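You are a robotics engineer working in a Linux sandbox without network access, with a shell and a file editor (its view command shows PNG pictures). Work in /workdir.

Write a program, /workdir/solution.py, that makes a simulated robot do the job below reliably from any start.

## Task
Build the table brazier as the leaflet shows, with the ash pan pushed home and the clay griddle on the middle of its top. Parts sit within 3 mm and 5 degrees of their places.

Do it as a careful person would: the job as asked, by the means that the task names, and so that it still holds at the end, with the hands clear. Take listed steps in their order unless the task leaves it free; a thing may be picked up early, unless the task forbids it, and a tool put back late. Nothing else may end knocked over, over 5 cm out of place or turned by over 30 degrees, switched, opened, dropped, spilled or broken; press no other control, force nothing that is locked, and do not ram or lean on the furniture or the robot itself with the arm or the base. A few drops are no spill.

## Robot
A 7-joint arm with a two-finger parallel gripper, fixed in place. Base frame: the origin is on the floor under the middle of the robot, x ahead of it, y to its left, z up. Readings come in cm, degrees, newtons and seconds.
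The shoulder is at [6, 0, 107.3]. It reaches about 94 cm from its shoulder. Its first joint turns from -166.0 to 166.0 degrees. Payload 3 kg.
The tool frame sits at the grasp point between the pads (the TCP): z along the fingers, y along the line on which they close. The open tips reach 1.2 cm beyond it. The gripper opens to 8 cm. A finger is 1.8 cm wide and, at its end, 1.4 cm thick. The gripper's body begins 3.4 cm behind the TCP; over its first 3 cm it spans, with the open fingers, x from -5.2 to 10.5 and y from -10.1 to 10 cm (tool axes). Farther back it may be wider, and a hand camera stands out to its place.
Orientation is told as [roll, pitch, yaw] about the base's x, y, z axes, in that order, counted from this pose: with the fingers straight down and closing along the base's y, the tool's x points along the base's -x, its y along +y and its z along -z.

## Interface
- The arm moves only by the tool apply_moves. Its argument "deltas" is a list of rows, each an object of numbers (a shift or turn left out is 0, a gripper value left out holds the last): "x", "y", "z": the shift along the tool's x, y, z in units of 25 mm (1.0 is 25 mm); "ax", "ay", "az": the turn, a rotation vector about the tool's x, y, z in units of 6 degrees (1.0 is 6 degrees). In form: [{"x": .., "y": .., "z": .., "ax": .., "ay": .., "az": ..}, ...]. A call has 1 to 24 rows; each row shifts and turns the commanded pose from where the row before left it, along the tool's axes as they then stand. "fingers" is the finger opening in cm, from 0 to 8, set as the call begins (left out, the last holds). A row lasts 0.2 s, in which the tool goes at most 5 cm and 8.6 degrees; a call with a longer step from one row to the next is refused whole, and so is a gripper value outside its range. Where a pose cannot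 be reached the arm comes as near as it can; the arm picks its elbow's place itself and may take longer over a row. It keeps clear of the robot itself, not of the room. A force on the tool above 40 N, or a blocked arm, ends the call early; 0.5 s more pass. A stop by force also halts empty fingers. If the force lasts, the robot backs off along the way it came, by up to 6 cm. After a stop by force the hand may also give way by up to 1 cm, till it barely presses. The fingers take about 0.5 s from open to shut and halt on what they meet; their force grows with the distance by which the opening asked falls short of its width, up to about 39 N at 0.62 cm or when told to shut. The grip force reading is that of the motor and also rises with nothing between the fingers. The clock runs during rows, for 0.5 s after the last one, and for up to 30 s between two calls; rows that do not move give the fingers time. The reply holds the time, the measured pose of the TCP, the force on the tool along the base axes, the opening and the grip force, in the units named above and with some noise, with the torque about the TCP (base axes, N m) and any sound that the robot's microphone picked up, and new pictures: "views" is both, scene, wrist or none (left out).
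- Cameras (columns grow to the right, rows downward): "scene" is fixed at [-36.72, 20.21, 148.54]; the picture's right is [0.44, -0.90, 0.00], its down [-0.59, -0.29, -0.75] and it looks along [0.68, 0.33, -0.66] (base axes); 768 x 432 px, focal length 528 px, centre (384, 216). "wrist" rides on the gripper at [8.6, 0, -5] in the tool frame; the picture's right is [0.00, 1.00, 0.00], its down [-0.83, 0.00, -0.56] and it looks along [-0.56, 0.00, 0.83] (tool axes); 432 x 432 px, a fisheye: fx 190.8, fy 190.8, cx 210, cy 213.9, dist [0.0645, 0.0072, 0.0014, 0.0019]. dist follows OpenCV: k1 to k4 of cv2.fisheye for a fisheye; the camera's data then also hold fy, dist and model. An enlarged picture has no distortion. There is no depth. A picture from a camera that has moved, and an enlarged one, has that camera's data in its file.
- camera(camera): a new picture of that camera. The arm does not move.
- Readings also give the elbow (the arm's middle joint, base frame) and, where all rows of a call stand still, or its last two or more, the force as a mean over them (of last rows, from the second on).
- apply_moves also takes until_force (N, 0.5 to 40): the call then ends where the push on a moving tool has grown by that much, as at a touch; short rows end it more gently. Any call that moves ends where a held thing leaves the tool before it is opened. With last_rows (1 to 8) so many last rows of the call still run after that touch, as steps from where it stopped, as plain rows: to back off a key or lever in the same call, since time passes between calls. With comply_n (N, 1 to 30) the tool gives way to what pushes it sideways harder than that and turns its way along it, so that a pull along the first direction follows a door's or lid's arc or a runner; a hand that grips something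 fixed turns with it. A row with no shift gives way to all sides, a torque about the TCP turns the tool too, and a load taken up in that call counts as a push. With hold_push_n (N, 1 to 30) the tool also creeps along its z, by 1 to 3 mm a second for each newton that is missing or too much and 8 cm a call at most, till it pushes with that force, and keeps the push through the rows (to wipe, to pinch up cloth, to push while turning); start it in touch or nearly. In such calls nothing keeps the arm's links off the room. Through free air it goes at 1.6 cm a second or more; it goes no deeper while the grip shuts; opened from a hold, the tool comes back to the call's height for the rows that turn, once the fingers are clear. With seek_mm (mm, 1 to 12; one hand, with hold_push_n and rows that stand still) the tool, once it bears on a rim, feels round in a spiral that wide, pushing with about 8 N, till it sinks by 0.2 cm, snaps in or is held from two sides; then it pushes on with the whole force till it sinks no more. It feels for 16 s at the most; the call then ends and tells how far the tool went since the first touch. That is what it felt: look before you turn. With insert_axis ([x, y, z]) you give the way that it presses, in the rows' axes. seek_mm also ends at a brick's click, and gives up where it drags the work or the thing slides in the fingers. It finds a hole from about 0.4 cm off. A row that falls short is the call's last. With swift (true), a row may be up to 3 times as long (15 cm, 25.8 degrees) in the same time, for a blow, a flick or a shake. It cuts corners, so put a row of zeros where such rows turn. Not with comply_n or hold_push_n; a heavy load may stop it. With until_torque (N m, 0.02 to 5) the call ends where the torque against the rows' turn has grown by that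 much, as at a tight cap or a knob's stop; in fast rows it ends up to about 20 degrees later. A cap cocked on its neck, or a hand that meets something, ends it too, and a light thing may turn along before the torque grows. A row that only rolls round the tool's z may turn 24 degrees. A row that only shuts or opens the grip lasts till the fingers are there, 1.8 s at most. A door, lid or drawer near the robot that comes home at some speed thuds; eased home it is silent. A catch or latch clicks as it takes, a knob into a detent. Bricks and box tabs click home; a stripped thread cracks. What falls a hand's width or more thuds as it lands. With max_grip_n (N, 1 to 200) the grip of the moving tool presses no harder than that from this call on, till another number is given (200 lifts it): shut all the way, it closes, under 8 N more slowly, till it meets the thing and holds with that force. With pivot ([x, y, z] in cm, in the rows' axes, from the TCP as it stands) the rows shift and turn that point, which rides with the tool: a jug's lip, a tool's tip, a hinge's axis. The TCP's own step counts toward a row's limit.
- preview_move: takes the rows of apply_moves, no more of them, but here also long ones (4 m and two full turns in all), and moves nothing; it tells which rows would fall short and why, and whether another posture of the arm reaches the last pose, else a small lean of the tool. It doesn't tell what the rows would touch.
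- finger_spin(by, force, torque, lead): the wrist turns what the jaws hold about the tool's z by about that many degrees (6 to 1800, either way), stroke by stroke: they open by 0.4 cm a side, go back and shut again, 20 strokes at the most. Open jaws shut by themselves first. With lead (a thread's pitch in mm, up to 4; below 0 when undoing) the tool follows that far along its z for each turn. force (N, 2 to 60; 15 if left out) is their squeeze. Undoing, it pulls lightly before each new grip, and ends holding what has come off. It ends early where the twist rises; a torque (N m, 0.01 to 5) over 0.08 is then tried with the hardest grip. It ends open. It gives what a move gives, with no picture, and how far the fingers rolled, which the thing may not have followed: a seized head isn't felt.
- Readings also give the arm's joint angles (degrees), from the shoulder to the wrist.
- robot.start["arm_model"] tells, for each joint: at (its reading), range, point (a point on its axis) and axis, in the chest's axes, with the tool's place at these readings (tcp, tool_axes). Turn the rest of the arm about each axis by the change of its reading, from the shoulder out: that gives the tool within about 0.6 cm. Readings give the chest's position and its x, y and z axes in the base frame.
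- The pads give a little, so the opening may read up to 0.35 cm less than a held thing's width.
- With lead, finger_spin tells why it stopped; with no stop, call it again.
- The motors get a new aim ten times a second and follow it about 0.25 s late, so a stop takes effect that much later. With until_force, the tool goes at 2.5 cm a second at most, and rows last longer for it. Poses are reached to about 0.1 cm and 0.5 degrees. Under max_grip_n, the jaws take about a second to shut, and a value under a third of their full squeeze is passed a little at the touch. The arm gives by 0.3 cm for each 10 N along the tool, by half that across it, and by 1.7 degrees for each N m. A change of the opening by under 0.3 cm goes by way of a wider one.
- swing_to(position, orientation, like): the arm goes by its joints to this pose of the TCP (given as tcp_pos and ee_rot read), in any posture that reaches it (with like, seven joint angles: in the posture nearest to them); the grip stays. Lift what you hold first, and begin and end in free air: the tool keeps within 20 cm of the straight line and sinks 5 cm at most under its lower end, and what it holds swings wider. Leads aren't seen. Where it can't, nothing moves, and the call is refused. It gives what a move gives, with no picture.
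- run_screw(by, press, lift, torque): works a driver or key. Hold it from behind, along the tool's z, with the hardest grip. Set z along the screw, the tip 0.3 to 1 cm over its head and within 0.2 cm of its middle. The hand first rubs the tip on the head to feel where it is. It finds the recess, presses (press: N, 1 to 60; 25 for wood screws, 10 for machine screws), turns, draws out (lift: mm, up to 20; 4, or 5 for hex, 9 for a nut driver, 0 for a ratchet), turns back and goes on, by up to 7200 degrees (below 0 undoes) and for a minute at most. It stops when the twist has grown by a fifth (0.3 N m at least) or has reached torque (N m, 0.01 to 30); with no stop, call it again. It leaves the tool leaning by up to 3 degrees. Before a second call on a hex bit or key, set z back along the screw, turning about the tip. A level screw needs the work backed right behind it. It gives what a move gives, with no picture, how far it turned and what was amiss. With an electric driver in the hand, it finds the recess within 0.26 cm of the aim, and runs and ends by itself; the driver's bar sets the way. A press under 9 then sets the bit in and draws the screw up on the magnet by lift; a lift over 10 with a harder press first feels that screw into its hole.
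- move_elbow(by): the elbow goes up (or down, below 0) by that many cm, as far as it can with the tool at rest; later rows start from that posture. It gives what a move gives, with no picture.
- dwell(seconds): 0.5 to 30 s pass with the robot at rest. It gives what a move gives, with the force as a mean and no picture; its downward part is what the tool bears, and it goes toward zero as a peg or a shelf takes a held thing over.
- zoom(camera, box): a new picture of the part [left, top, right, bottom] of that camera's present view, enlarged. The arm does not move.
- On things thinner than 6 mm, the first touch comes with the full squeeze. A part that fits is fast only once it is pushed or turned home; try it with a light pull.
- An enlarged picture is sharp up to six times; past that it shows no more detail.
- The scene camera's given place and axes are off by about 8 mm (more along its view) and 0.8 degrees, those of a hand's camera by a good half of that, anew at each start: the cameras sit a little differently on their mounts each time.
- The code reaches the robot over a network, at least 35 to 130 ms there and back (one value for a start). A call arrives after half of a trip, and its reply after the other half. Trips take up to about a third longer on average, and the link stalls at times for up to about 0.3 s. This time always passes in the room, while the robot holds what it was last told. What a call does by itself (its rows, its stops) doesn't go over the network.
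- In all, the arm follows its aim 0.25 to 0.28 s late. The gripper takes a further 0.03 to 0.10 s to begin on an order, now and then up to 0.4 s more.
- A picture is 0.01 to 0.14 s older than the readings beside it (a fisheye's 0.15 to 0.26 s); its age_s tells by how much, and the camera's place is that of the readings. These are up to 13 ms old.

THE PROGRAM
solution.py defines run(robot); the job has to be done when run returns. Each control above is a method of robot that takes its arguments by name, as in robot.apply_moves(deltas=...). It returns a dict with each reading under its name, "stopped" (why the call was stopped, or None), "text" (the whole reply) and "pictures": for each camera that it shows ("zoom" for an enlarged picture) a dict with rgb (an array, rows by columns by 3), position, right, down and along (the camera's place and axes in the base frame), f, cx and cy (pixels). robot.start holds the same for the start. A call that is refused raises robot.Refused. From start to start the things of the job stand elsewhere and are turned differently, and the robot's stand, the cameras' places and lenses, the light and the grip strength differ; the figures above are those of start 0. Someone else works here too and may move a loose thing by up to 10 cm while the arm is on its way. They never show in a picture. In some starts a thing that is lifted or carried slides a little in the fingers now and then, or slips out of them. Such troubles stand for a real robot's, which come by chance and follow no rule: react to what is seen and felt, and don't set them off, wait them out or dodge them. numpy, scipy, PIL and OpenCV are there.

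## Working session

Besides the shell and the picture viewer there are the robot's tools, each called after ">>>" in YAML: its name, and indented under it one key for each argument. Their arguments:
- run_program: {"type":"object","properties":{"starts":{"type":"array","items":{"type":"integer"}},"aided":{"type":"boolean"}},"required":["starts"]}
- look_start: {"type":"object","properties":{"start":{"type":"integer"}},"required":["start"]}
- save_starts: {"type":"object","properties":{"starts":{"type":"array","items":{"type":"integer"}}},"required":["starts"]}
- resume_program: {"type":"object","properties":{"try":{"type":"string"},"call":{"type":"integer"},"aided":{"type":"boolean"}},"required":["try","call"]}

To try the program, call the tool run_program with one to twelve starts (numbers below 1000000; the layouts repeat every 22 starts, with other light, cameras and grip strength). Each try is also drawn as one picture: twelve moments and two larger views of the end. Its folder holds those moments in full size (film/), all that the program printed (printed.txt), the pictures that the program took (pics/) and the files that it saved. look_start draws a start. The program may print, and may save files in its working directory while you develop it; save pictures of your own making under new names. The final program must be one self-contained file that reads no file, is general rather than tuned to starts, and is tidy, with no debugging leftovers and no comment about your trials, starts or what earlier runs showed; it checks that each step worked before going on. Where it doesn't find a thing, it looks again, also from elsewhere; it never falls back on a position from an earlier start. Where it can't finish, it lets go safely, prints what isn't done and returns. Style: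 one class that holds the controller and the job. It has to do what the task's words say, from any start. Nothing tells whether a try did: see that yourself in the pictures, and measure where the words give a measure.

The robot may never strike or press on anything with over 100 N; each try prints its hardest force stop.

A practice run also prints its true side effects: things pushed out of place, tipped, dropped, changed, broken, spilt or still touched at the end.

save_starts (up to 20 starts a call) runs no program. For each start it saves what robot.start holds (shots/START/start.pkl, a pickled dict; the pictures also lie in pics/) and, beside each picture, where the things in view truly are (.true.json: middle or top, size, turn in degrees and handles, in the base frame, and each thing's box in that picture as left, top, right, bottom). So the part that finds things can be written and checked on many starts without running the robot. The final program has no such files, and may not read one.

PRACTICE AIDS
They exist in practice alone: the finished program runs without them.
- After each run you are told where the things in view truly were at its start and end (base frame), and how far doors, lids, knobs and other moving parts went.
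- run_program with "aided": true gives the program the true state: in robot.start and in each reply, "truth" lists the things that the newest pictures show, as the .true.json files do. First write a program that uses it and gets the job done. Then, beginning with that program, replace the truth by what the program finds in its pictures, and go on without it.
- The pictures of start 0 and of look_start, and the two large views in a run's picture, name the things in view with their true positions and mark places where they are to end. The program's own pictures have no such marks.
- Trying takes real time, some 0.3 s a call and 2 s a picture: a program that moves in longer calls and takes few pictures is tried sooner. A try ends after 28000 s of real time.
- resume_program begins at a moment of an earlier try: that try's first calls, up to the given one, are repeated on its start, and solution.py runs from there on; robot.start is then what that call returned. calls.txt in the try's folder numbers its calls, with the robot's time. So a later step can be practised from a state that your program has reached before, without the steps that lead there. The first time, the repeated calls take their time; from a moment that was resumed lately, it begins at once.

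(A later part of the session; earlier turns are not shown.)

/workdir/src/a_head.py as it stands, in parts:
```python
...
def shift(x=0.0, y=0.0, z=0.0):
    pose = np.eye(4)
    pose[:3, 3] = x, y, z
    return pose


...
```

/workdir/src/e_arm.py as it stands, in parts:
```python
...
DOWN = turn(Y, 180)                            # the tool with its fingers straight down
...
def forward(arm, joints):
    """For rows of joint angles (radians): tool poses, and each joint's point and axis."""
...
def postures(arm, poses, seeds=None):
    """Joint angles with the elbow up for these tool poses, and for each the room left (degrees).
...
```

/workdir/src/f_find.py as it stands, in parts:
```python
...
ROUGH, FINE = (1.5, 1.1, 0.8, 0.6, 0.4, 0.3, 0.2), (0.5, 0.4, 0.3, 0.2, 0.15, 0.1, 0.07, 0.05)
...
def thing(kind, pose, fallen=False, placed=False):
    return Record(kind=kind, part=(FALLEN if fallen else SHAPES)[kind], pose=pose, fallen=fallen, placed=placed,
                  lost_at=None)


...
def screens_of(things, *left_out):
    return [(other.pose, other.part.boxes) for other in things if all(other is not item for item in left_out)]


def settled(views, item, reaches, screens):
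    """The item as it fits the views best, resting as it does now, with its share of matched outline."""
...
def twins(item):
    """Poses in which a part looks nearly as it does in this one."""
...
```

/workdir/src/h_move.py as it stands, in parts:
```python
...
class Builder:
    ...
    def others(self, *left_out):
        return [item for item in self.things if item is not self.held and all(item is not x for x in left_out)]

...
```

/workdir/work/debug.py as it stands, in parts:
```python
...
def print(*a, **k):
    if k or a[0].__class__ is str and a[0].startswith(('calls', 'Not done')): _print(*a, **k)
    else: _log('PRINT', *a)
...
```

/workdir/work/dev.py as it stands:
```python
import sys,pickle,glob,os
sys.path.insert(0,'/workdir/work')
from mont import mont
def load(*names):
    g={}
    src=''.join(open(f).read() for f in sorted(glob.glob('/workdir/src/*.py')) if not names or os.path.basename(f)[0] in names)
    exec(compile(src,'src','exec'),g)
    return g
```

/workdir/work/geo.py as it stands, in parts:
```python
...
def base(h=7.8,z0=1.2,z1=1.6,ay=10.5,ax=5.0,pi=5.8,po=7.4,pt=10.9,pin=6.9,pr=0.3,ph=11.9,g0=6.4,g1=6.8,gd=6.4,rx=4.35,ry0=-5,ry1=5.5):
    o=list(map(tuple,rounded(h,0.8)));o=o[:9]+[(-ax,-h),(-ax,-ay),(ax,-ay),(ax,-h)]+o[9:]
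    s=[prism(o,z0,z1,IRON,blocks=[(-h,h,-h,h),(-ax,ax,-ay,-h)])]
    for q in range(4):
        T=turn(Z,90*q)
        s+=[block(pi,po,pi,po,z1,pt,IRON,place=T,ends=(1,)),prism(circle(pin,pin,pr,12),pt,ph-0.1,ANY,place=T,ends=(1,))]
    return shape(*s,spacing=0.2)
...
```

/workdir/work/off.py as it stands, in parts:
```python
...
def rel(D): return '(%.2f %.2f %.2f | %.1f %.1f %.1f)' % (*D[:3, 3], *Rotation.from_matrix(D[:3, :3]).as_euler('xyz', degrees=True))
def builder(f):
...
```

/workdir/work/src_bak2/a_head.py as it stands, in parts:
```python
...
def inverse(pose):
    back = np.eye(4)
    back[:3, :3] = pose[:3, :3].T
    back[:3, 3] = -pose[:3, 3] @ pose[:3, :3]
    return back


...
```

View /workdir/work/m1.png

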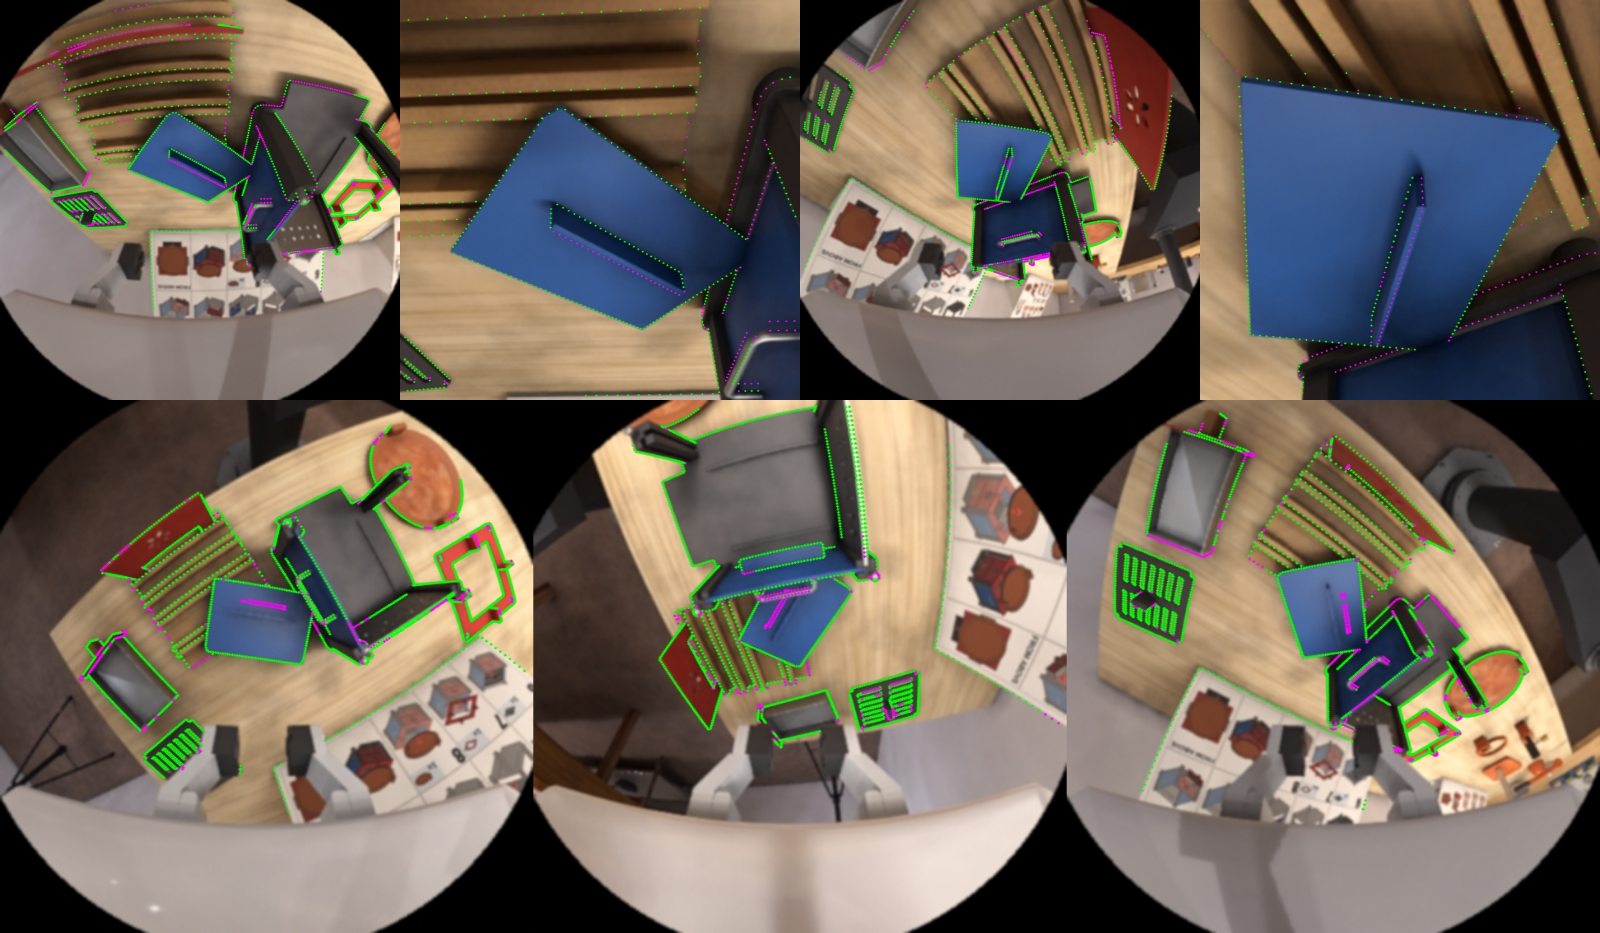

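```bash
cd /workdir; grep -o '#[0-9]* t[0-9.]* apply[0-9]* .*q \[[^]]*\]' runs/069_start542/log.txt | sed 's/ F .* q / /; s/{.*}//; s/ t[0-9.]* apply/ /' | sed -n '/^#8[0-9]/,/^#122/p' | cut -c1-100; cd work; cat > q1.py <<'E'
from off import *
b,views=builder('/workdir/runs/069_start542/state125.pkl')
for v in ((-8.54,-0.04,13.65,0.1,87.6,-179.9),(-8.5,0,20,0.1,87.6,-179.9)):
    T=shift(*v[:3]); T[:3,:3]=Rotation.from_euler('xyz',v[3:],degrees=True).as_matrix(); T=b.base.pose@T@DOWN
    j,s=postures(b.arm,T); print(np.degrees(j).round(),s, forward(b.arm,j)[1][0,3].round())
print(forward(b.arm,np.radians([[-36,-46,128,134,-66,59,-24]]))[1][0,3].round())
for n in ('d025_again','d026_re_handle_wall'):
    b,views=builder('/workdir/runs/069_start537/%s.pkl'%n); it=[t for t in b.things if t.kind=='handle wall'][-1]; sc=screens_of(b.others(it))
    print(n,'%.2f'%settled(views,it,ROUGH[2:]+FINE[3:],sc).score)
    for p in twins(thing(it.kind,it.pose,True)):
        f=settled(views,thing(it.kind,p,True),ROUGH[2:]+FINE[3:],sc); print('   %.2f'%f.score,f.count,rel(inverse(b.base.pose)@f.pose))
E
python3 q1.py
```

```text
#81 7  (7.72 15.09 4.29 | -0.0 5.1 120.1) [35, 57, 34, 84, -41, 54, -38]
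#82 11  (7.79 15.14 3.85 | -0.0 5.1 120.1) [35, 58, 33, 83, -41, 54, -38]
#84 7  (5.46 16.00 3.82 | -0.2 4.9 120.0) [36, 57, 33, 85, -41, 54, -35]
#86 22  (4.25 14.72 14.43 | -0.1 -5.0 -29.2) [52, 36, 13, 96, -17, 50, 102]
#89 24  (4.95 15.44 14.57 | -8.4 -3.3 155.7) [20, 47, 49, 99, -42, 45, -70]
#90 17  (5.54 15.93 8.58 | 0.2 17.3 -87.2) [9, 65, 59, 99, -67, 41, -178]
#96 19  (5.38 18.20 8.36 | 0.0 30.1 -87.3) [8, 69, 58, 99, -73, 27, -176]
#97 7  (5.37 18.32 11.37 | 0.0 30.0 -87.3) [7, 67, 60, 100, -71, 29, -176]
#100 24  (-7.04 0.68 25.19 | -0.4 69.2 -177.4) [-17, -16, 99, 140, -75, 55, -42]
#107 11  (-7.22 0.02 18.00 | -0.2 74.7 179.6) [-30, -34, 115, 139, -67, 49, -34]
#112 9  (-8.45 0.06 16.95 | 7.7 87.3 -172.3) [-34, -40, 125, 136, -69, 61, -26]
#114 18  (-8.40 0.06 15.43 | 6.8 87.3 -173.3) [-36, -43, 127, 135, -68, 60, -25]
#116 17  (-8.46 0.04 15.08 | 6.7 87.3 -173.3) [-36, -43, 127, 135, -68, 60, -25]
#118 16  (-8.54 0.02 14.20 | 5.5 87.4 -174.4) [-36, -45, 128, 134, -67, 59, -24]
#120 13  (-8.56 0.01 14.03 | -1.4 87.7 178.5) [-36, -45, 128, 134, -67, 59, -24]
#122 13  (-8.56 -0.03 13.69 | -0.2 87.6 179.8) [-36, -46, 128, 134, -66, 59, -24]
[[ 92.  30.  -0. 132. -88.  88. -18.]] [41.67983922] [  5.  23. 131.]
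[[ 92.  19.  -0. 136. -88.  88. -24.]] [37.8795284] [  5.  18. 134.]
[-11.  21. 126.]
d025_again 0.70
   0.70 488 (16.64 2.95 2.43 | 90.1 -4.7 -41.3)
   0.73 561 (10.70 -3.81 2.43 | -90.1 -4.8 -41.3)
   0.70 502 (10.70 -3.81 2.43 | 90.1 4.8 138.7)
   0.61 565 (16.64 2.95 2.43 | -90.1 4.7 138.7)
d026_re_handle_wall 0.70
   0.70 352 (16.61 2.98 2.51 | 90.2 -4.1 -41.2)
   0.90 400 (10.68 -3.80 2.43 | -89.3 -4.1 -41.2)
   0.72 352 (10.68 -3.80 2.47 | 89.8 4.1 138.8)
   0.62 398 (16.61 2.98 2.51 | -90.2 4.1 138.8)
```

```bash
cd /workdir; wc -l src/*; cat src/h_move*; cat src/e_arm*
```

```text
    76 src/a_head.py
    69 src/b_shape.py
   119 src/c_parts.py
   319 src/d_vision.py
   111 src/e_arm.py
   274 src/f_find.py
   277 src/g_plan.py
   180 src/h_move.py
   259 src/i_look.py
   117 src/j_plan.py
   223 src/k_handle.py
   114 src/l_job.py
  2138 total


# ---------------------------------------------------------------- the job

KIT = ("pot frame", "griddle", "draught wall", "handle wall", "handle wall", "pierced wall", "rack", "grate",
       "ash pan")
TOLERANCES = {"ash pan": 0.22, "griddle": 0.2, "grate": 0.8}      # the grate is dark, and its walls keep it in place
SEARCH_STANCES = (((26, 0, 85), (26, -70, 60), (26, 70, 60)), ((34, 0, 55), (32, -120, 70), (32, 120, 70), (36, 30, 80)))
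ROUNDS, PATIENCE = 16, 5                       # tries at a step: in all, and with one and the same mishap
TABLE_GUESS = 74.0
INLAND = 17.0                                  # the front wall, raised at the table's edge, could fall over it


class Builder:
    """Holds the robot and what is known of the table, and does the job."""

    def __init__(self, robot):
        self.robot, self.reply = robot, robot.start
        self.troubles = (RuntimeError, ValueError, LookupError, cv2.error, robot.Refused)
        self.arm = arm_from(robot.start)
        self.bias = np.eye(4)
        self.lenses = {"wrist": np.eye(4), "scene": np.eye(4)}
        self.gains = {"wrist": np.ones(3), "scene": np.ones(3)}
        self.things, self.done, self.attempts, self.mirages, self.ground = [], [], [], [], []
        self.base = self.held = self.dropped = None
        self.table = thing("table", shift(0, -99, TABLE_GUESS))

    # ------------------------------------------------------------ moving

    def reading(self):
        pose = shift(*self.reply["tcp_pos"])
        pose[:3, :3] = Rotation.from_euler("xyz", self.reply["ee_rot"], degrees=True).as_matrix()
        return pose @ DOWN

    def tool(self):
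        return self.reading() @ self.bias

    def joints(self):
        return np.radians(self.reply["joint angles"])

    def level(self):
        return self.table.pose[2, 3]

    def others(self, *left_out):
        return [item for item in self.things if item is not self.held and all(item is not x for x in left_out)]

    def send(self, poses, **options):
        """Takes the tool through these poses, a row each. Tells whether nothing stopped it."""
        rows = []
        for before, after in zip([self.tool()] + poses, poses):
            step = inverse(before) @ after
            values = np.r_[step[:3, 3] / 2.5, np.degrees(rotation_vector(step)) / 6]
            rows.append(dict(zip(("x", "y", "z", "ax", "ay", "az"), map(float, values))))
        for first in range(0, len(rows), 24):
            self.reply = self.robot.apply_moves(deltas=rows[first:first + 24], **options)
            if self.reply["stopped"]:
                break
        if self.held:
            item = self.held
            item.pose = self.tool() @ item.in_hand
            if "left the tool" in (self.reply["stopped"] or "") or self.reply["grip_width"] < 0.3 * item.grip.width:
                self.held, self.dropped = None, item
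                raise RuntimeError(f"the {item.kind} slipped out of the fingers")
        return not self.reply["stopped"]

    def glide(self, goal, pace=1.5, **options):
        """A straight move at `pace` cm a row."""
        return self.send(between(self.tool(), goal, pace, 4 * pace if pace < 1.5 else 6), **options)

    def step(self, offset, pace=1.5, **options):
        """A straight move by an offset, with no turn."""
        return self.glide(shift(*offset) @ self.tool(), pace, **options)

    def bear(self, poses, force, **options):
        """Takes the tool through these poses while it keeps pressing down with this force."""
        return self.send(poses, hold_push_n=force, insert_axis=(-self.tool()[2, :3]).tolist(), **options)

    def rest(self, rows=1, **options):
        self.reply = self.robot.apply_moves(deltas=[{"x": 0.0}] * rows, **options)

    def hand_room(self, tool, opening, obstacles):
        """The least gap between the hand and the obstacles or the table, which the fingers may come close to."""
        hand, table = blocks_at(tool, hand_boxes(opening)), blocks_of([self.table])
        body = clearance(hand[:len(HAND)], np.r_[obstacles, table])
        return body if body < -3 else min(body, clearance(hand[len(HAND):], obstacles), clearance(hand[len(HAND):], table) + 0.6)

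    def arm_room(self, joints, obstacles, load=None):
        """The least gap between the wrist, with the blocks of its load, and the obstacles or the table."""
        solid = np.r_[obstacles, blocks_of([self.table])]
        return min(clearance(wrist_blocks(self.arm, joints), solid) - 0.5, 4 if load is None else clearance(load, solid))

    def ease(self, chains, openings, obstacles):
        """For chains of tool poses: how well the robot fits in at the worst of each; it does above 0.3."""
        merits = np.full(len(chains), 1.5)
        for n, opening in enumerate(np.broadcast_to(openings, len(chains))):
            for tool in chains[n][::-1]:
                if merits[n] > 0:
                    merits[n] = min(merits[n], self.hand_room(tool, opening, obstacles))
        stops = [(n, tool) for n in np.flatnonzero(merits > 0) for tool in chains[n]]
        if stops:
            owners, (joints, slack) = [n for n, _ in stops], postures(self.arm, [tool for _, tool in stops])
            np.minimum.at(merits, owners, slack / 12)
            for n, angles in zip(owners, joints):
                if merits[n] > 0:
                    merits[n] = min(merits[n], self.arm_room(angles, obstacles))
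        return merits

    def load(self, tool):
        """The blocks of what the hand holds, as it sits there and as it may come to hang."""
        item = self.held
        return item and np.concatenate([blocks_at(tool @ seat, item.part.boxes)
                                        for seat in (item.in_hand, inverse(item.grip.carried))])

    def inland(self, poses):
        """The poses, moved back so that the load does not hang near the table's edge."""
        walked, centre = lengths(poses), carry(inverse(self.tool()), middle(self.held))
        depths = np.array([carry(inverse(self.table.pose) @ pose, centre)[1] for pose in poses])
        back = np.min([INLAND - depths, 2 * walked, 0.6 * (walked[-1] - walked)], 0)
        return [shift(*max(amount, 0) * self.table.pose[:3, 1]) @ pose for amount, pose in zip(back, poses)]

    def ways(self, goal):
        """Ways to a goal (up, across by the joints, down) as poses and rough joint angles.

        The lowest come first, and before all those that do not tip the load to and fro.
        """
        start = self.tool()
        outer = np.array([self.joints(), postures(self.arm, goal)[0][0]])
        low, high = sorted((start[2, 3], goal[2, 3]))
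        rises = sorted(product((0, 1.5, 3, 6, 9, 13, 18, 24), (0, 5)), key=sum)
        heights = [(low, 0)] + [(high + rise, inward) for rise, inward in rises]
        for steady, (top, inward) in product((True, False) if self.held else (False,), heights):
            ends, inner = [start, goal], outer.copy()
            for n, pose in enumerate(ends):
                lift = max(top - pose[2, 3], 0) * Z - inward * outward(self.arm, pose)
                raised = [shift(*share * lift) @ pose for share in (1, 0.75, 0.5, 0.25)]
                angles, slack = postures(self.arm, raised, outer[n])
                if lift.any() and slack.max() > 2:
                    ends[n], inner[n] = raised[np.argmax(slack > 2)], angles[np.argmax(slack > 2)]
            across = np.linspace(*inner, int(np.degrees(np.ptp(inner, axis=0).max()) / 4) + 3)[1:-1]
            arc = [ends[0], *forward(self.arm, across)[0], ends[1]]
            arc = steadied(arc) if steady else arc
            slope = 1.5 * np.minimum(lengths(arc), lengths(arc[::-1])[::-1])
            arc = [shift(z=np.clip(top - pose[2, 3], 0, most)) @ pose for pose, most in zip(arc, slope)]
            up, down = [start] + between(start, ends[0], 2, 9), between(ends[1], goal, 3, 9)
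            poses = up + arc[1:] + down
            joints = np.r_[np.linspace(outer[0], inner[0], len(up)), across, np.linspace(inner[1], outer[1], len(down) + 1)]
            if self.held and self.held.kind == "draught wall":
                yield self.inland(poses), joints
                if top < high + 5:
                    continue
            yield poses, joints

    def route(self, goal):
        """The first way to a goal that keeps clear, or else the least bad one, and its merit."""
        obstacles, best = blocks_of(self.others()), (-9, None)
        for poses, seeds in self.ways(goal):
            joints, slack = postures(self.arm, poses, seeds)
            gaps = [min(self.hand_room(pose, self.reply["grip_width"], obstacles), self.arm_room(angles, obstacles, self.load(pose)))
                    for pose, angles in zip(poses, joints)]
            wanted = [min(min(gaps[end], 0.6) + aside(pose, poses[end]) / 4 for end in (0, -1)) for pose in poses]
            lacking = np.maximum(np.minimum(wanted, 2) - gaps, 0)
            strained = np.any(slack[3:] < 0) or np.degrees(np.abs(np.diff(joints, axis=0)).max()) > 45
            merit = -lacking.max() - lacking.sum() / 30 - 0.7 * strained
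            best = max(best, (merit, poses), key=lambda way: way[0])
            if merit > -0.25:
                break
        return best

    def travel(self, goal, **options):
        merit, poses = self.route(goal)
        if merit < -3:
            raise RuntimeError("there is no free way for the arm")
        if merit < -0.8:
            options["until_force"] = 5
        if not self.send(paced(poses, *((2.5, 6) if self.held else (4, 8))), **options):
            raise RuntimeError(f"the arm was stopped on its way ({self.reply['stopped']})")
        distance, angle = gap(self.tool(), goal)
        if distance > 1.5 or angle > 4:
            raise RuntimeError("the arm did not arrive")

# ---------------------------------------------------------------- arm and hand

DOWN = turn(Y, 180)                            # the tool with its fingers straight down
TIP = 1.15                                     # how far the finger tips reach beyond the TCP
CAMERA_MOUNT = shift(8.62, 0, -5.04) @ turn(Y, -34.27) @ turn(Z, 90)
HAND = np.array([[(-2.3, -10.2, -6), (2.3, 10.2, -3.4)], [(-3.1, -10.2, -10.5), (3.1, 10.2, -6)],
                 [(-5.3, -1.8, -8.8), (-2, 1.8, -3.9)], [(6.9, -1.4, -9), (10.6, 1.4, -4.6)],
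                 [(3, -0.7, -10.2), (7, 0.7, -6.5)], [(-4.5, -9.5, -15), (4.5, 10.2, -10.5)]])


def hand_boxes(opening):
    """The hand's body and fingers in the tool frame."""
    finger = np.array([[(-0.9, 0, -0.6), (0.9, 1.4, TIP)], [(-1, 0.4, -1.4), (1, 1.9, -0.6)],
                       [(-1.05, 0.4, -3.4), (1.05, 2.5, -1.4)]]) + opening / 2 * Y
    return np.concatenate([HAND, finger, np.sort(finger * (1, -1, 1), axis=1)])


def blocks_at(pose, boxes):
    """Boxes as rows of centre, three axes and half sizes."""
    rows = np.empty((len(boxes), 5, 3))
    rows[:, 0], rows[:, 1:4], rows[:, 4] = carry(pose, boxes.mean(1)), pose[:3, :3].T, np.ptp(boxes, axis=1) / 2
    return rows


def clearance(these, those):
    """The least gap between two sets of blocks, below zero if they overlap (separating axes)."""
    radius = np.linalg.norm(these[:, None, 4], axis=2) + np.linalg.norm(those[:, 4], axis=1)
    i, j = np.nonzero(np.linalg.norm(these[:, None, 0] - those[:, 0], axis=2) < radius + 4)
    if not len(i):
        return 4.0
    a, b = these[i], those[j]
    mixed = np.cross(a[:, 1:4, None], b[:, None, 1:4]).reshape(-1, 9, 3)
    axes = np.concatenate([a[:, 1:4], b[:, 1:4], unit(mixed + 1e-7 * a[:, 1:2])], 1)
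    width = sum(np.abs(axes @ c[:, 1:4].transpose(0, 2, 1)) @ c[:, 4, :, None] for c in (a, b))
    apart = np.abs(axes @ (a[:, 0] - b[:, 0])[:, :, None]) - width
    return min(4.0, float(apart.max(1).min()))


def lowest(blocks):
    return float(np.min(blocks[:, 0, 2] - np.sum(np.abs(blocks[:, 1:4, 2]) * blocks[:, 4], 1)))


def arm_from(start):
    """The arm's joints in the robot's frame, from the readings at the start."""
    model, chest = start["arm_model"], np.array(start["chest position"])
    tool = shift(*(chest + model["tcp"]))
    tool[:3, :3] = Rotation.from_matrix(np.transpose(model["tool_axes"])).as_matrix()
    return Record(at=np.radians(model["at"]), limits=np.radians(model["range"]).T, tool=tool,
                  points=chest + model["point"], axes=unit(np.array(model["axis"])))


def forward(arm, joints):
    """For rows of joint angles (radians): tool poses, and each joint's point and axis."""
    frame = np.tile(np.eye(4), (len(joints), 1, 1))
    points, axes = np.empty((2, len(joints), 7, 3))
    for n, (point, axis) in enumerate(zip(arm.points, arm.axes)):
        points[:, n], axes[:, n] = frame[:, :3, :3] @ point + frame[:, :3, 3], frame[:, :3, :3] @ axis
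        angle = (joints[:, n] - arm.at[n])[:, None, None]
        skew = np.cross(np.eye(3), axis)
        step = np.tile(np.eye(4), (len(joints), 1, 1))
        step[:, :3, :3] += np.sin(angle) * skew + (1 - np.cos(angle)) * (skew @ skew)
        step[:, :3, 3] = point - step[:, :3, :3] @ point
        frame = frame @ step
    return frame @ arm.tool, points, axes


def postures(arm, poses, seeds=None):
    """Joint angles with the elbow up for these tool poses, and for each the room left (degrees).

    The room is the least distance of a joint from its end or of the elbow from straight;
    it is below zero where the pose is out of reach.
    """
    poses = np.reshape(poses, (-1, 4, 4))
    low, high = arm.limits.copy()
    low[3], low[5] = np.radians(27), np.radians(-20)
    if seeds is None:
        bearing = heading((poses[:, :3, 3] - 12 * poses[:, :3, 2] - arm.points[0]).T)
        level = Rotation.from_matrix(poses[:, :3, :3] @ DOWN[:3, :3]).as_quat()
        yaw = 2 * np.degrees(np.arctan2(level[:, 2], level[:, 3]))
        seeds = np.tile([0.0, 25, 0, 100, 0, 60, 0], (len(poses), 1))
        seeds[:, 0], seeds[:, 6] = bearing, wrap(bearing - yaw + 45) - 45
        seeds = np.radians(seeds)
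    joints = np.array(np.broadcast_to(seeds, (len(poses), 7)))
    for sweep in range(40):
        reached, points, axes = forward(arm, joints)
        twist = Rotation.from_matrix(poses[:, :3, :3] @ reached[:, :3, :3].transpose(0, 2, 1)).as_rotvec()
        error = np.c_[poses[:, :3, 3] - reached[:, :3, 3], 30 * twist]
        jacobian = np.concatenate([np.cross(axes, reached[:, None, :3, 3] - points), 30 * axes], 2)
        wish = 0.3 * (np.exp(-5 * (joints - low)) - np.exp(-5 * (high - joints)))
        wish[:, 2] -= 0.3 * joints[:, 2]
        wish *= sweep < 30
        square = jacobian.transpose(0, 2, 1) @ jacobian + np.eye(6) * (8 if sweep < 12 else 0.5)
        rest = error[..., None] - jacobian.transpose(0, 2, 1) @ wish[..., None]
        step = wish + (jacobian @ np.linalg.solve(square, rest))[..., 0]
        step /= np.maximum(1, np.abs(step).max(1, keepdims=True) / 0.35)
        joints = np.clip(joints + step, low, high)
    room = np.degrees(np.minimum(joints - low, high - joints).min(1))
    return joints, np.where(np.linalg.norm(error, axis=1) < 0.05, room, -1.0)


def wrist_blocks(arm, joints):
    """Blocks round the forearm and the wrist."""
    _, (points,), (axes,) = forward(arm, joints[None])
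    offset = unit(points[6] - points[5] - axes[6] * np.dot(points[6] - points[5], axes[6]))
    return np.array([[points[5] + 4.2 * offset, offset, axes[5], axes[6], (9.4, 5.5, 6)],
                     [points[5] - 14 * axes[4], axes[4], axes[5], np.cross(axes[4], axes[5]), (18, 10, 5)]])


def outward(arm, pose):
    """The level direction from the shoulder to a pose."""
    return unit((pose[:3, 3] - arm.points[0]) * (1, 1, 0))
```

```bash
cd /workdir; cat src/k_handle* src/l_job*
```

```text
    # ------------------------------------------------------------ handling

    def come_to(self, item, grip, views):
        """Brings the hand above its place at an item, and looks once more. Gives the rest of the way."""
        self.travel(approach(grip, item.pose)[0], fingers=float(grip.opening))
        if not self.remeasure(item, views + self.look(points_of(item))):
            raise RuntimeError(f"the {item.kind} is no longer where it was")
        self.attempts.append(item.pose @ grip.pose)
        return approach(grip, item.pose)[1:]

    def take(self, item, grip, views):
        """Grips an item and lifts it clear."""
        near, goal = self.come_to(item, grip, views)
        free = self.glide(near, until_force=6) and self.step(goal[:3, 3] - self.tool()[:3, 3], 0.4, until_force=5)
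        if not free and gap(self.tool(), goal)[0] > 0.35:
            raise RuntimeError(f"the hand met something on the way to the {item.kind}")
        if grip.feel:
            self.glide(goal @ shift(z=grip.feel), 0.1, until_force=3)
        if grip.scoop:
            goal, self.dropped = item.pose @ grip.scoop[-1], item
            self.send(paced([self.tool()] + [item.pose @ pose for pose in grip.scoop], 0.3, 3), until_force=10)
            for opening in np.arange(grip.opening - 1.2, 0.6, -1.2):
                self.rest(fingers=float(opening))
        self.rest(4, fingers=0.0)
        if self.reply["stopped"]:      # a jolt has halted the fingers
            self.rest(4, fingers=0.0)
        if not max(0.3 * grip.width, grip.width - 0.5) < self.reply["grip_width"] < grip.width + 0.3:
            raise RuntimeError(f"the fingers did not get the {item.kind}")
        off = inverse(goal) @ self.tool()
        kept = np.r_[off[:3, 3], rotation_vector(off)] * (1, 0, 1, 0, 1, 0)
        height = ENTRIES[item.kind] + 1.2 if self.on_base(item) else 3
        rise = [item.pose @ pose for pose in grip.rise]
        unsure = item.fallen or grip.width > 0.5
        become(item, thing(item.kind, item.pose))
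        self.held, self.dropped, item.grip, item.source = item, None, grip, self.tool()
        item.in_hand = inverse(grip.carried @ nudge(kept))
        risen = not rise or self.send(paced([self.tool()] + rise, 0.4, 3), until_force=15)
        if not (risen and self.step(height * Z, 0.5, until_force=15)):
            raise RuntimeError(f"the {item.kind} did not come free")
        self.rest(3)
        if item.kind.endswith("wall") and -self.reply.get("mean force", self.reply["ft_force"])[2] > WALL_WEIGHT + 1:
            raise RuntimeError(f"something came up with the {item.kind}")
        if unsure:
            self.sight(over_base=False)
            if (item.in_hand @ grip.carried)[2, 3] > 0.8:
                raise RuntimeError(f"the {item.kind} has slid towards the finger tips")

    def on_base(self, item):
        return np.abs(carry(inverse(self.base.pose), middle(item))[:2]).max() < 7.5

    def servo(self, pose, tolerance=0.045):
        """Brings the held item to a pose, correcting until its lowest points are there."""
        item = self.held
        points = item.part.points[item.part.points[:, 2] < item.part.points[:, 2].min() + 0.05]
        slack = tolerance * np.array([3 if item.kind.endswith("wall") else 1, 1, 3])
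        for attempt in range(7):
            error = (carry(inverse(pose) @ item.pose, points) - points).mean(0)
            if gap(pose, item.pose)[1] > 0.35 + 0.05 * attempt:
                self.glide(pose @ inverse(item.in_hand), 0.4, until_force=6)
            elif np.any(np.abs(error) > slack):
                self.step(-pose[:3, :3] @ np.where(np.abs(error) > 0.2, error, 0.65 * error), 0.4, until_force=6)
            else:
                break

    def sweep(self, way):
        """Draws the held wall across the tops of the posts, bearing on them lightly. Tells whether it sank in."""
        item, rim = self.held, self.held.pose[2, 3]
        for _ in range(4):
            self.bear([shift(*length * way) @ self.tool() for length in (0.04, 0.08, 0.12)], 2)
            if item.pose[2, 3] < rim - 0.16:
                return True
        return False

    def enter(self, place):
        """Brings the held item's lower edge in between the posts or over the pins, feeling for the way."""
        item = self.held
        wall, aslant = item.kind.endswith("wall"), item.grip.aslant
        first, enough = 0.4 if aslant else 0.65, 1.4 if wall else 0.42

        def depth():
            return mouth[2, 3] - item.pose[2, 3]

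        for number, offset in enumerate(trials(item.kind)):
            if wall or number < 2 or number % 3 == 0:
                self.sight()
            mouth = shift(z=ENTRIES[item.kind]) @ self.base.pose @ place
            lean = np.clip(slant(item.pose[:3, 2]), HANG, 24) * aslant      # a weak grip lets it sag
            self.servo(shift(z=0.4) @ mouth @ offset @ turn(X, lean))
            self.step((depth() - first) * Z, 0.08, until_force=3)
            if wall and depth() < first - 0.2 and self.sweep(-mouth[:3, 1]) and depth() < first:
                self.step((depth() - first) * Z, 0.08, until_force=3)
            for force in (4, 6, 8) if aslant and depth() > 0.2 else ():
                upright = shift(*item.pose[:3, 3] - mouth[:3, 3] - 0.3 * Z) @ mouth
                poses = [pose @ inverse(item.in_hand) for pose in between(item.pose, upright, 0.1, 1.5)]
                if self.send(poses, until_force=force):
                    break
            for _ in range(3):
                if wall and 0.15 < depth() < enough and not self.step((depth() - enough - 0.2) * Z, 0.15, until_force=4):
                    self.bear([self.tool()] * 4, 4, comply_n=1.5)
            if depth() > enough:
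                return
            self.step(max(depth() + 0.45, 0.8) * Z)
        raise RuntimeError(f"the {item.kind} does not go in")

    def feed(self, place):
        """Brings the held ash pan through the notch and in between the rails, trying to either side if it catches."""
        item = self.held
        self.sight()
        start, _, inside = way_home(item.kind, self.base.pose @ place)

        def short():
            return (inside - item.pose)[:3, 3] @ inside[:3, 1]

        for x in (0, 0, 0.15, -0.15, 0.3, -0.3):
            self.servo(start @ shift(x), 0.06)
            if self.step(short() * inside[:3, 1], 0.3, until_force=5):
                return
            start = inside @ shift(y=-short() - 0.5)
        raise RuntimeError("the ash pan does not go through the notch")

    def sink(self, level):
        """Lowers the held item till it rests. Tells whether it does so at about this height."""
        item, stalls = self.held, 0
        while stalls < 3:
            above = item.pose[2, 3] - level
            if above > 0.7 and not self.step(-(above - 0.45) * Z, 0.4, until_force=6):
                self.rest(4, comply_n=1.5)
            elif not self.step(-(item.pose[2, 3] - level + 0.5) * Z, 0.1, until_force=4) and item.pose[2, 3] < level + 0.35:
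                return True
            stalls += item.pose[2, 3] - level > above - 0.4 or item.pose[2, 3] < level
        return False

    def let_go(self):
        item, self.held = self.held, None
        self.rest(3, fingers=float(item.grip.release))
        back = self.tool() @ shift(z=-(2.2 if item.grip.short else 0.8))
        self.send([back] + between(back, shift(z=5) @ back, 1.5, 6), until_force=10)

    def fit_in(self, place):
        """Brings the held item to its place on the base and lets go."""
        item = self.held
        self.travel(way_home(item.kind, self.base.pose @ place)[0] @ turn(X, HANG * item.grip.aslant) @ inverse(item.in_hand))
        if item.kind == "ash pan":
            self.feed(place)
            place = place @ shift(y=-PAN_SHORT)
        elif item.kind == "griddle":
            self.sight()
            self.servo(shift(z=0.5) @ self.base.pose @ place)
        else:
            self.enter(place)
        level = (self.base.pose @ place)[2, 3]
        if item.grip.short:
            self.step((level + item.grip.short - item.pose[2, 3]) * Z, 0.3, until_force=5)
        rests = not item.grip.short and self.sink(level)
        if not rests and not item.kind.endswith("wall"):
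            raise RuntimeError(f"the {item.kind} does not come to rest where it should")
        self.let_go()
        if item.pose[2, 3] < level + 1:
            item.pose, item.placed = self.base.pose @ place, True
        else:
            self.dropped = item

    def put_down(self, pose):
        """Sets the held item down on the table or on the rack."""
        item = self.held
        self.travel(shift(z=3) @ pose @ inverse(item.in_hand))
        self.sink(pose[2, 3])
        self.let_go()
        become(item, thing(item.kind, pose, item.kind.endswith("wall")))

    def put_back(self):
        """Lowers the held item where it was taken, or else where it is, till it touches, and lets go."""
        item = self.held
        try:
            if self.on_base(item):
                self.step(max(self.level() + PIN_TOP + 0.5 - item.pose[2, 3], 0) * Z, 0.5, until_force=15)
            self.travel(shift(z=4) @ item.source)
            self.servo(shift(z=4) @ item.source @ item.in_hand)
        except RuntimeError as mishap:
            print(mishap)
        if self.held:
            self.step((self.level() - lowest(blocks_of([item])) - 0.3) * Z, 0.3, until_force=4)
            self.let_go()
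            self.dropped = item

    def push_home(self, pan):
        """Pushes the ash pan in with the shut fingers until it stops."""
        home = self.base.pose @ PLACES[pan.kind]
        short = -carry(inverse(home), pan.pose[:3, 3])[1]
        chains = [[shift(z=z) @ home @ shift(y=-y) @ push for y, z in ((short + 1, 3), (short + 1, 0), (0, 0))]
                  for push in pushes()]
        above, start, end = chains[np.argmax(self.ease(chains, 0, blocks_of(self.others(pan))))]
        self.travel(above, fingers=0.0)
        if not self.glide(start, 0.8, until_force=6):
            raise RuntimeError("the hand met something on the way to the ash pan's knob")
        for _ in range(4):
            short = (end - self.tool())[:3, 3] @ home[:3, 1]
            if short < 0.9 or self.step(home[:3, 1] * (short - 0.8), 0.3, until_force=6):
                self.step(home[:3, 1] * 1.3, 0.08, until_force=4)
                break
        pan.pose = home @ shift(y=min(0, (self.tool() - end)[:3, 3] @ home[:3, 1]))
        self.step(-2 * home[:3, 1] + Z)

    def slide(self, item, press, offset, views):
        """Slides an item with the shut fingers, bearing on it or pushing it from the side."""
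        _, goal = self.come_to(item, Record(**{**vars(press), "pose": inverse(item.pose) @ press.pose}), views)
        if not self.glide(shift(z=0.6 * (press.way is None)) @ goal, 0.8, until_force=5):
            raise RuntimeError(f"the hand met something on the way to the {item.kind}")
        if press.way is not None:
            self.step(0.6 * press.way, 0.3, until_force=6)
        elif self.step(-(1.1 + 2.5 * item.fallen) * Z, 0.1, until_force=4) or self.tool()[2, 3] > goal[2, 3] + 0.4:
            raise RuntimeError(f"the fingers did not come to bear on the {item.kind}")
        start = self.tool()
        if press.way is None:
            self.bear([start] * 3, 7)
            self.bear(between(self.tool(), shift(*offset) @ self.tool(), 0.4, 6), 7)
        else:
            self.step(offset, 0.4, until_force=6)
        item.pose = shift(*(self.tool()[:2, 3] - start[:2, 3])) @ item.pose
        if press.way is not None:
            self.step(-0.7 * press.way)
        self.step(4 * Z, 1.0, until_force=10)

    # ------------------------------------------------------------ the job

    def offset(self, item, place):
        """How far an item is from a place; sixteen degrees count for a centimetre."""
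        goals = [thing(item.kind, self.base.pose @ place @ twin) for twin in SYMMETRY[item.kind]]
        return min(max(np.linalg.norm(middle(item) - middle(goal)), gap(goal.pose, item.pose)[1] / 16) for goal in goals)

    def at_home(self, item, place):
        return self.offset(item, place) < TOLERANCES.get(item.kind, 0.3)

    def slides(self, item):
        """The ways in which an item may be slid: pushed lengthwise as it leans (True) or borne on (False)."""
        if not item.kind.endswith("wall"):
            return [False] * (item.kind in ("grate", "ash pan") and not self.on_base(item))
        handle_up = item.kind == "handle wall" and item.pose[2, 1] > 0.9
        return [True] * bool(item.fallen and abs(item.pose[2, 1]) < 0.985 and not handle_up) + [False] * bool(lies_flat(item))

    def advance(self, item, place, views):
        """Takes an item to its place, or else to where it can be taken from."""
        if item.kind == "ash pan" and item.placed:
            return self.push_home(item)
        goals = [place]
        if item.kind == "handle wall" and lies(item) and place is WALL_PLACES["right"]:
            goals.append(WALL_PLACES["left"])
        options = [self.fittings(item, [goal]) for goal in goals]
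        for need, sideways in ((0.7, False), (0.3, False), (0.3, True), (0.1, True), (0.02, True))[item.fallen:]:
            usable = [[grip for grip in grips if grip.merit > need and (sideways or grip.feel or not grip.short)] for grips in options]
            for grips in filter(None, usable):
                grip = self.best_grip(item, grips, need)
                if grip:
                    self.take(item, grip, views)
                    return self.fit_in(grip.place)
            grips = sum(usable, [])
            for leans in self.slides(item) if grips else ():
                slide = self.slide_for(item, grips, need, leans)
                if slide:
                    return self.slide(item, *slide, views)
            stopover = grips and self.stopover_for(item, grips, need)
            if stopover:
                self.take(item, stopover[0], views)
                return self.put_down(stopover[1])
        for need, leans in product((0.5, 0.1), self.slides(item)):
            slide = lifts_for(item) and self.slide_for(item, lifts_for(item), need, leans)
            if slide:
                return self.slide(item, *slide, views)
        raise RuntimeError(f"the hand cannot get at the {item.kind}")

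    def choose(self, kind, place):
        """The item of this kind to work on next: one that is begun, else the one that is easiest to take."""
        def waiting():
            return [item for item in self.things if item.kind == kind]

        def trouble(item):
            merit = self.holds(item, [item.pose], grips_for(item)).max()
            return 2 * lies(item) - 4 * item.placed - np.clip(merit, -0.5, 1)

        if not waiting():
            self.survey([])
        if not waiting():
            self.dropped = thing(kind, self.base.pose @ place)
            raise RuntimeError(f"the {kind} is nowhere to be seen")
        return min(waiting(), key=trouble)

    def recover(self):
        """Frees the hand after a mishap."""
        try:
            if self.held:
                self.put_back()
            else:
                self.step(4 * Z, 0.8, until_force=10, fingers=min(8.0, self.reply["grip_width"] + 1.5))
        except self.troubles as mishap:
            print(mishap)

    def work_on(self, kind, place):
        """Looks at a part of this kind and takes it a step nearer to its place. Tells whether it sits there already."""
        if self.dropped:
            self.find_again()
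        item = self.choose(kind, place)
        views = self.locate(item, place)
        self.ground = footprint(self.ground, self.things)
        if not self.at_home(item, place):
            self.advance(item, place, views)
            return False
        self.base.part, self.things = joined(self.base.part, item.part, place), self.others(item)
        self.done.append(kind)
        return True

    def take_stock(self):
        self.survey(self.calibrate())
        self.ground = footprint([], self.things)
        return True

    def persist(self, work, *details):
        """Repeats a piece of work till it tells of success, or the same mishap keeps coming. Tells which it was."""
        mishaps = []
        for _ in range(ROUNDS):
            try:
                if work(*details):
                    return True
            except self.troubles as mishap:
                print(mishap)
                mishaps.append(str(mishap))
                self.recover()
                if mishaps.count(mishaps[-1]) == PATIENCE:
                    break
        return False

    def build(self):
        if not (self.persist(self.take_stock) and all(self.persist(self.work_on, *step) for step in STEPS)):
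            print("Not done:", ", ".join(kind for kind, _ in STEPS[len(self.done):]))


def run(robot):
    Builder(robot).build()
```

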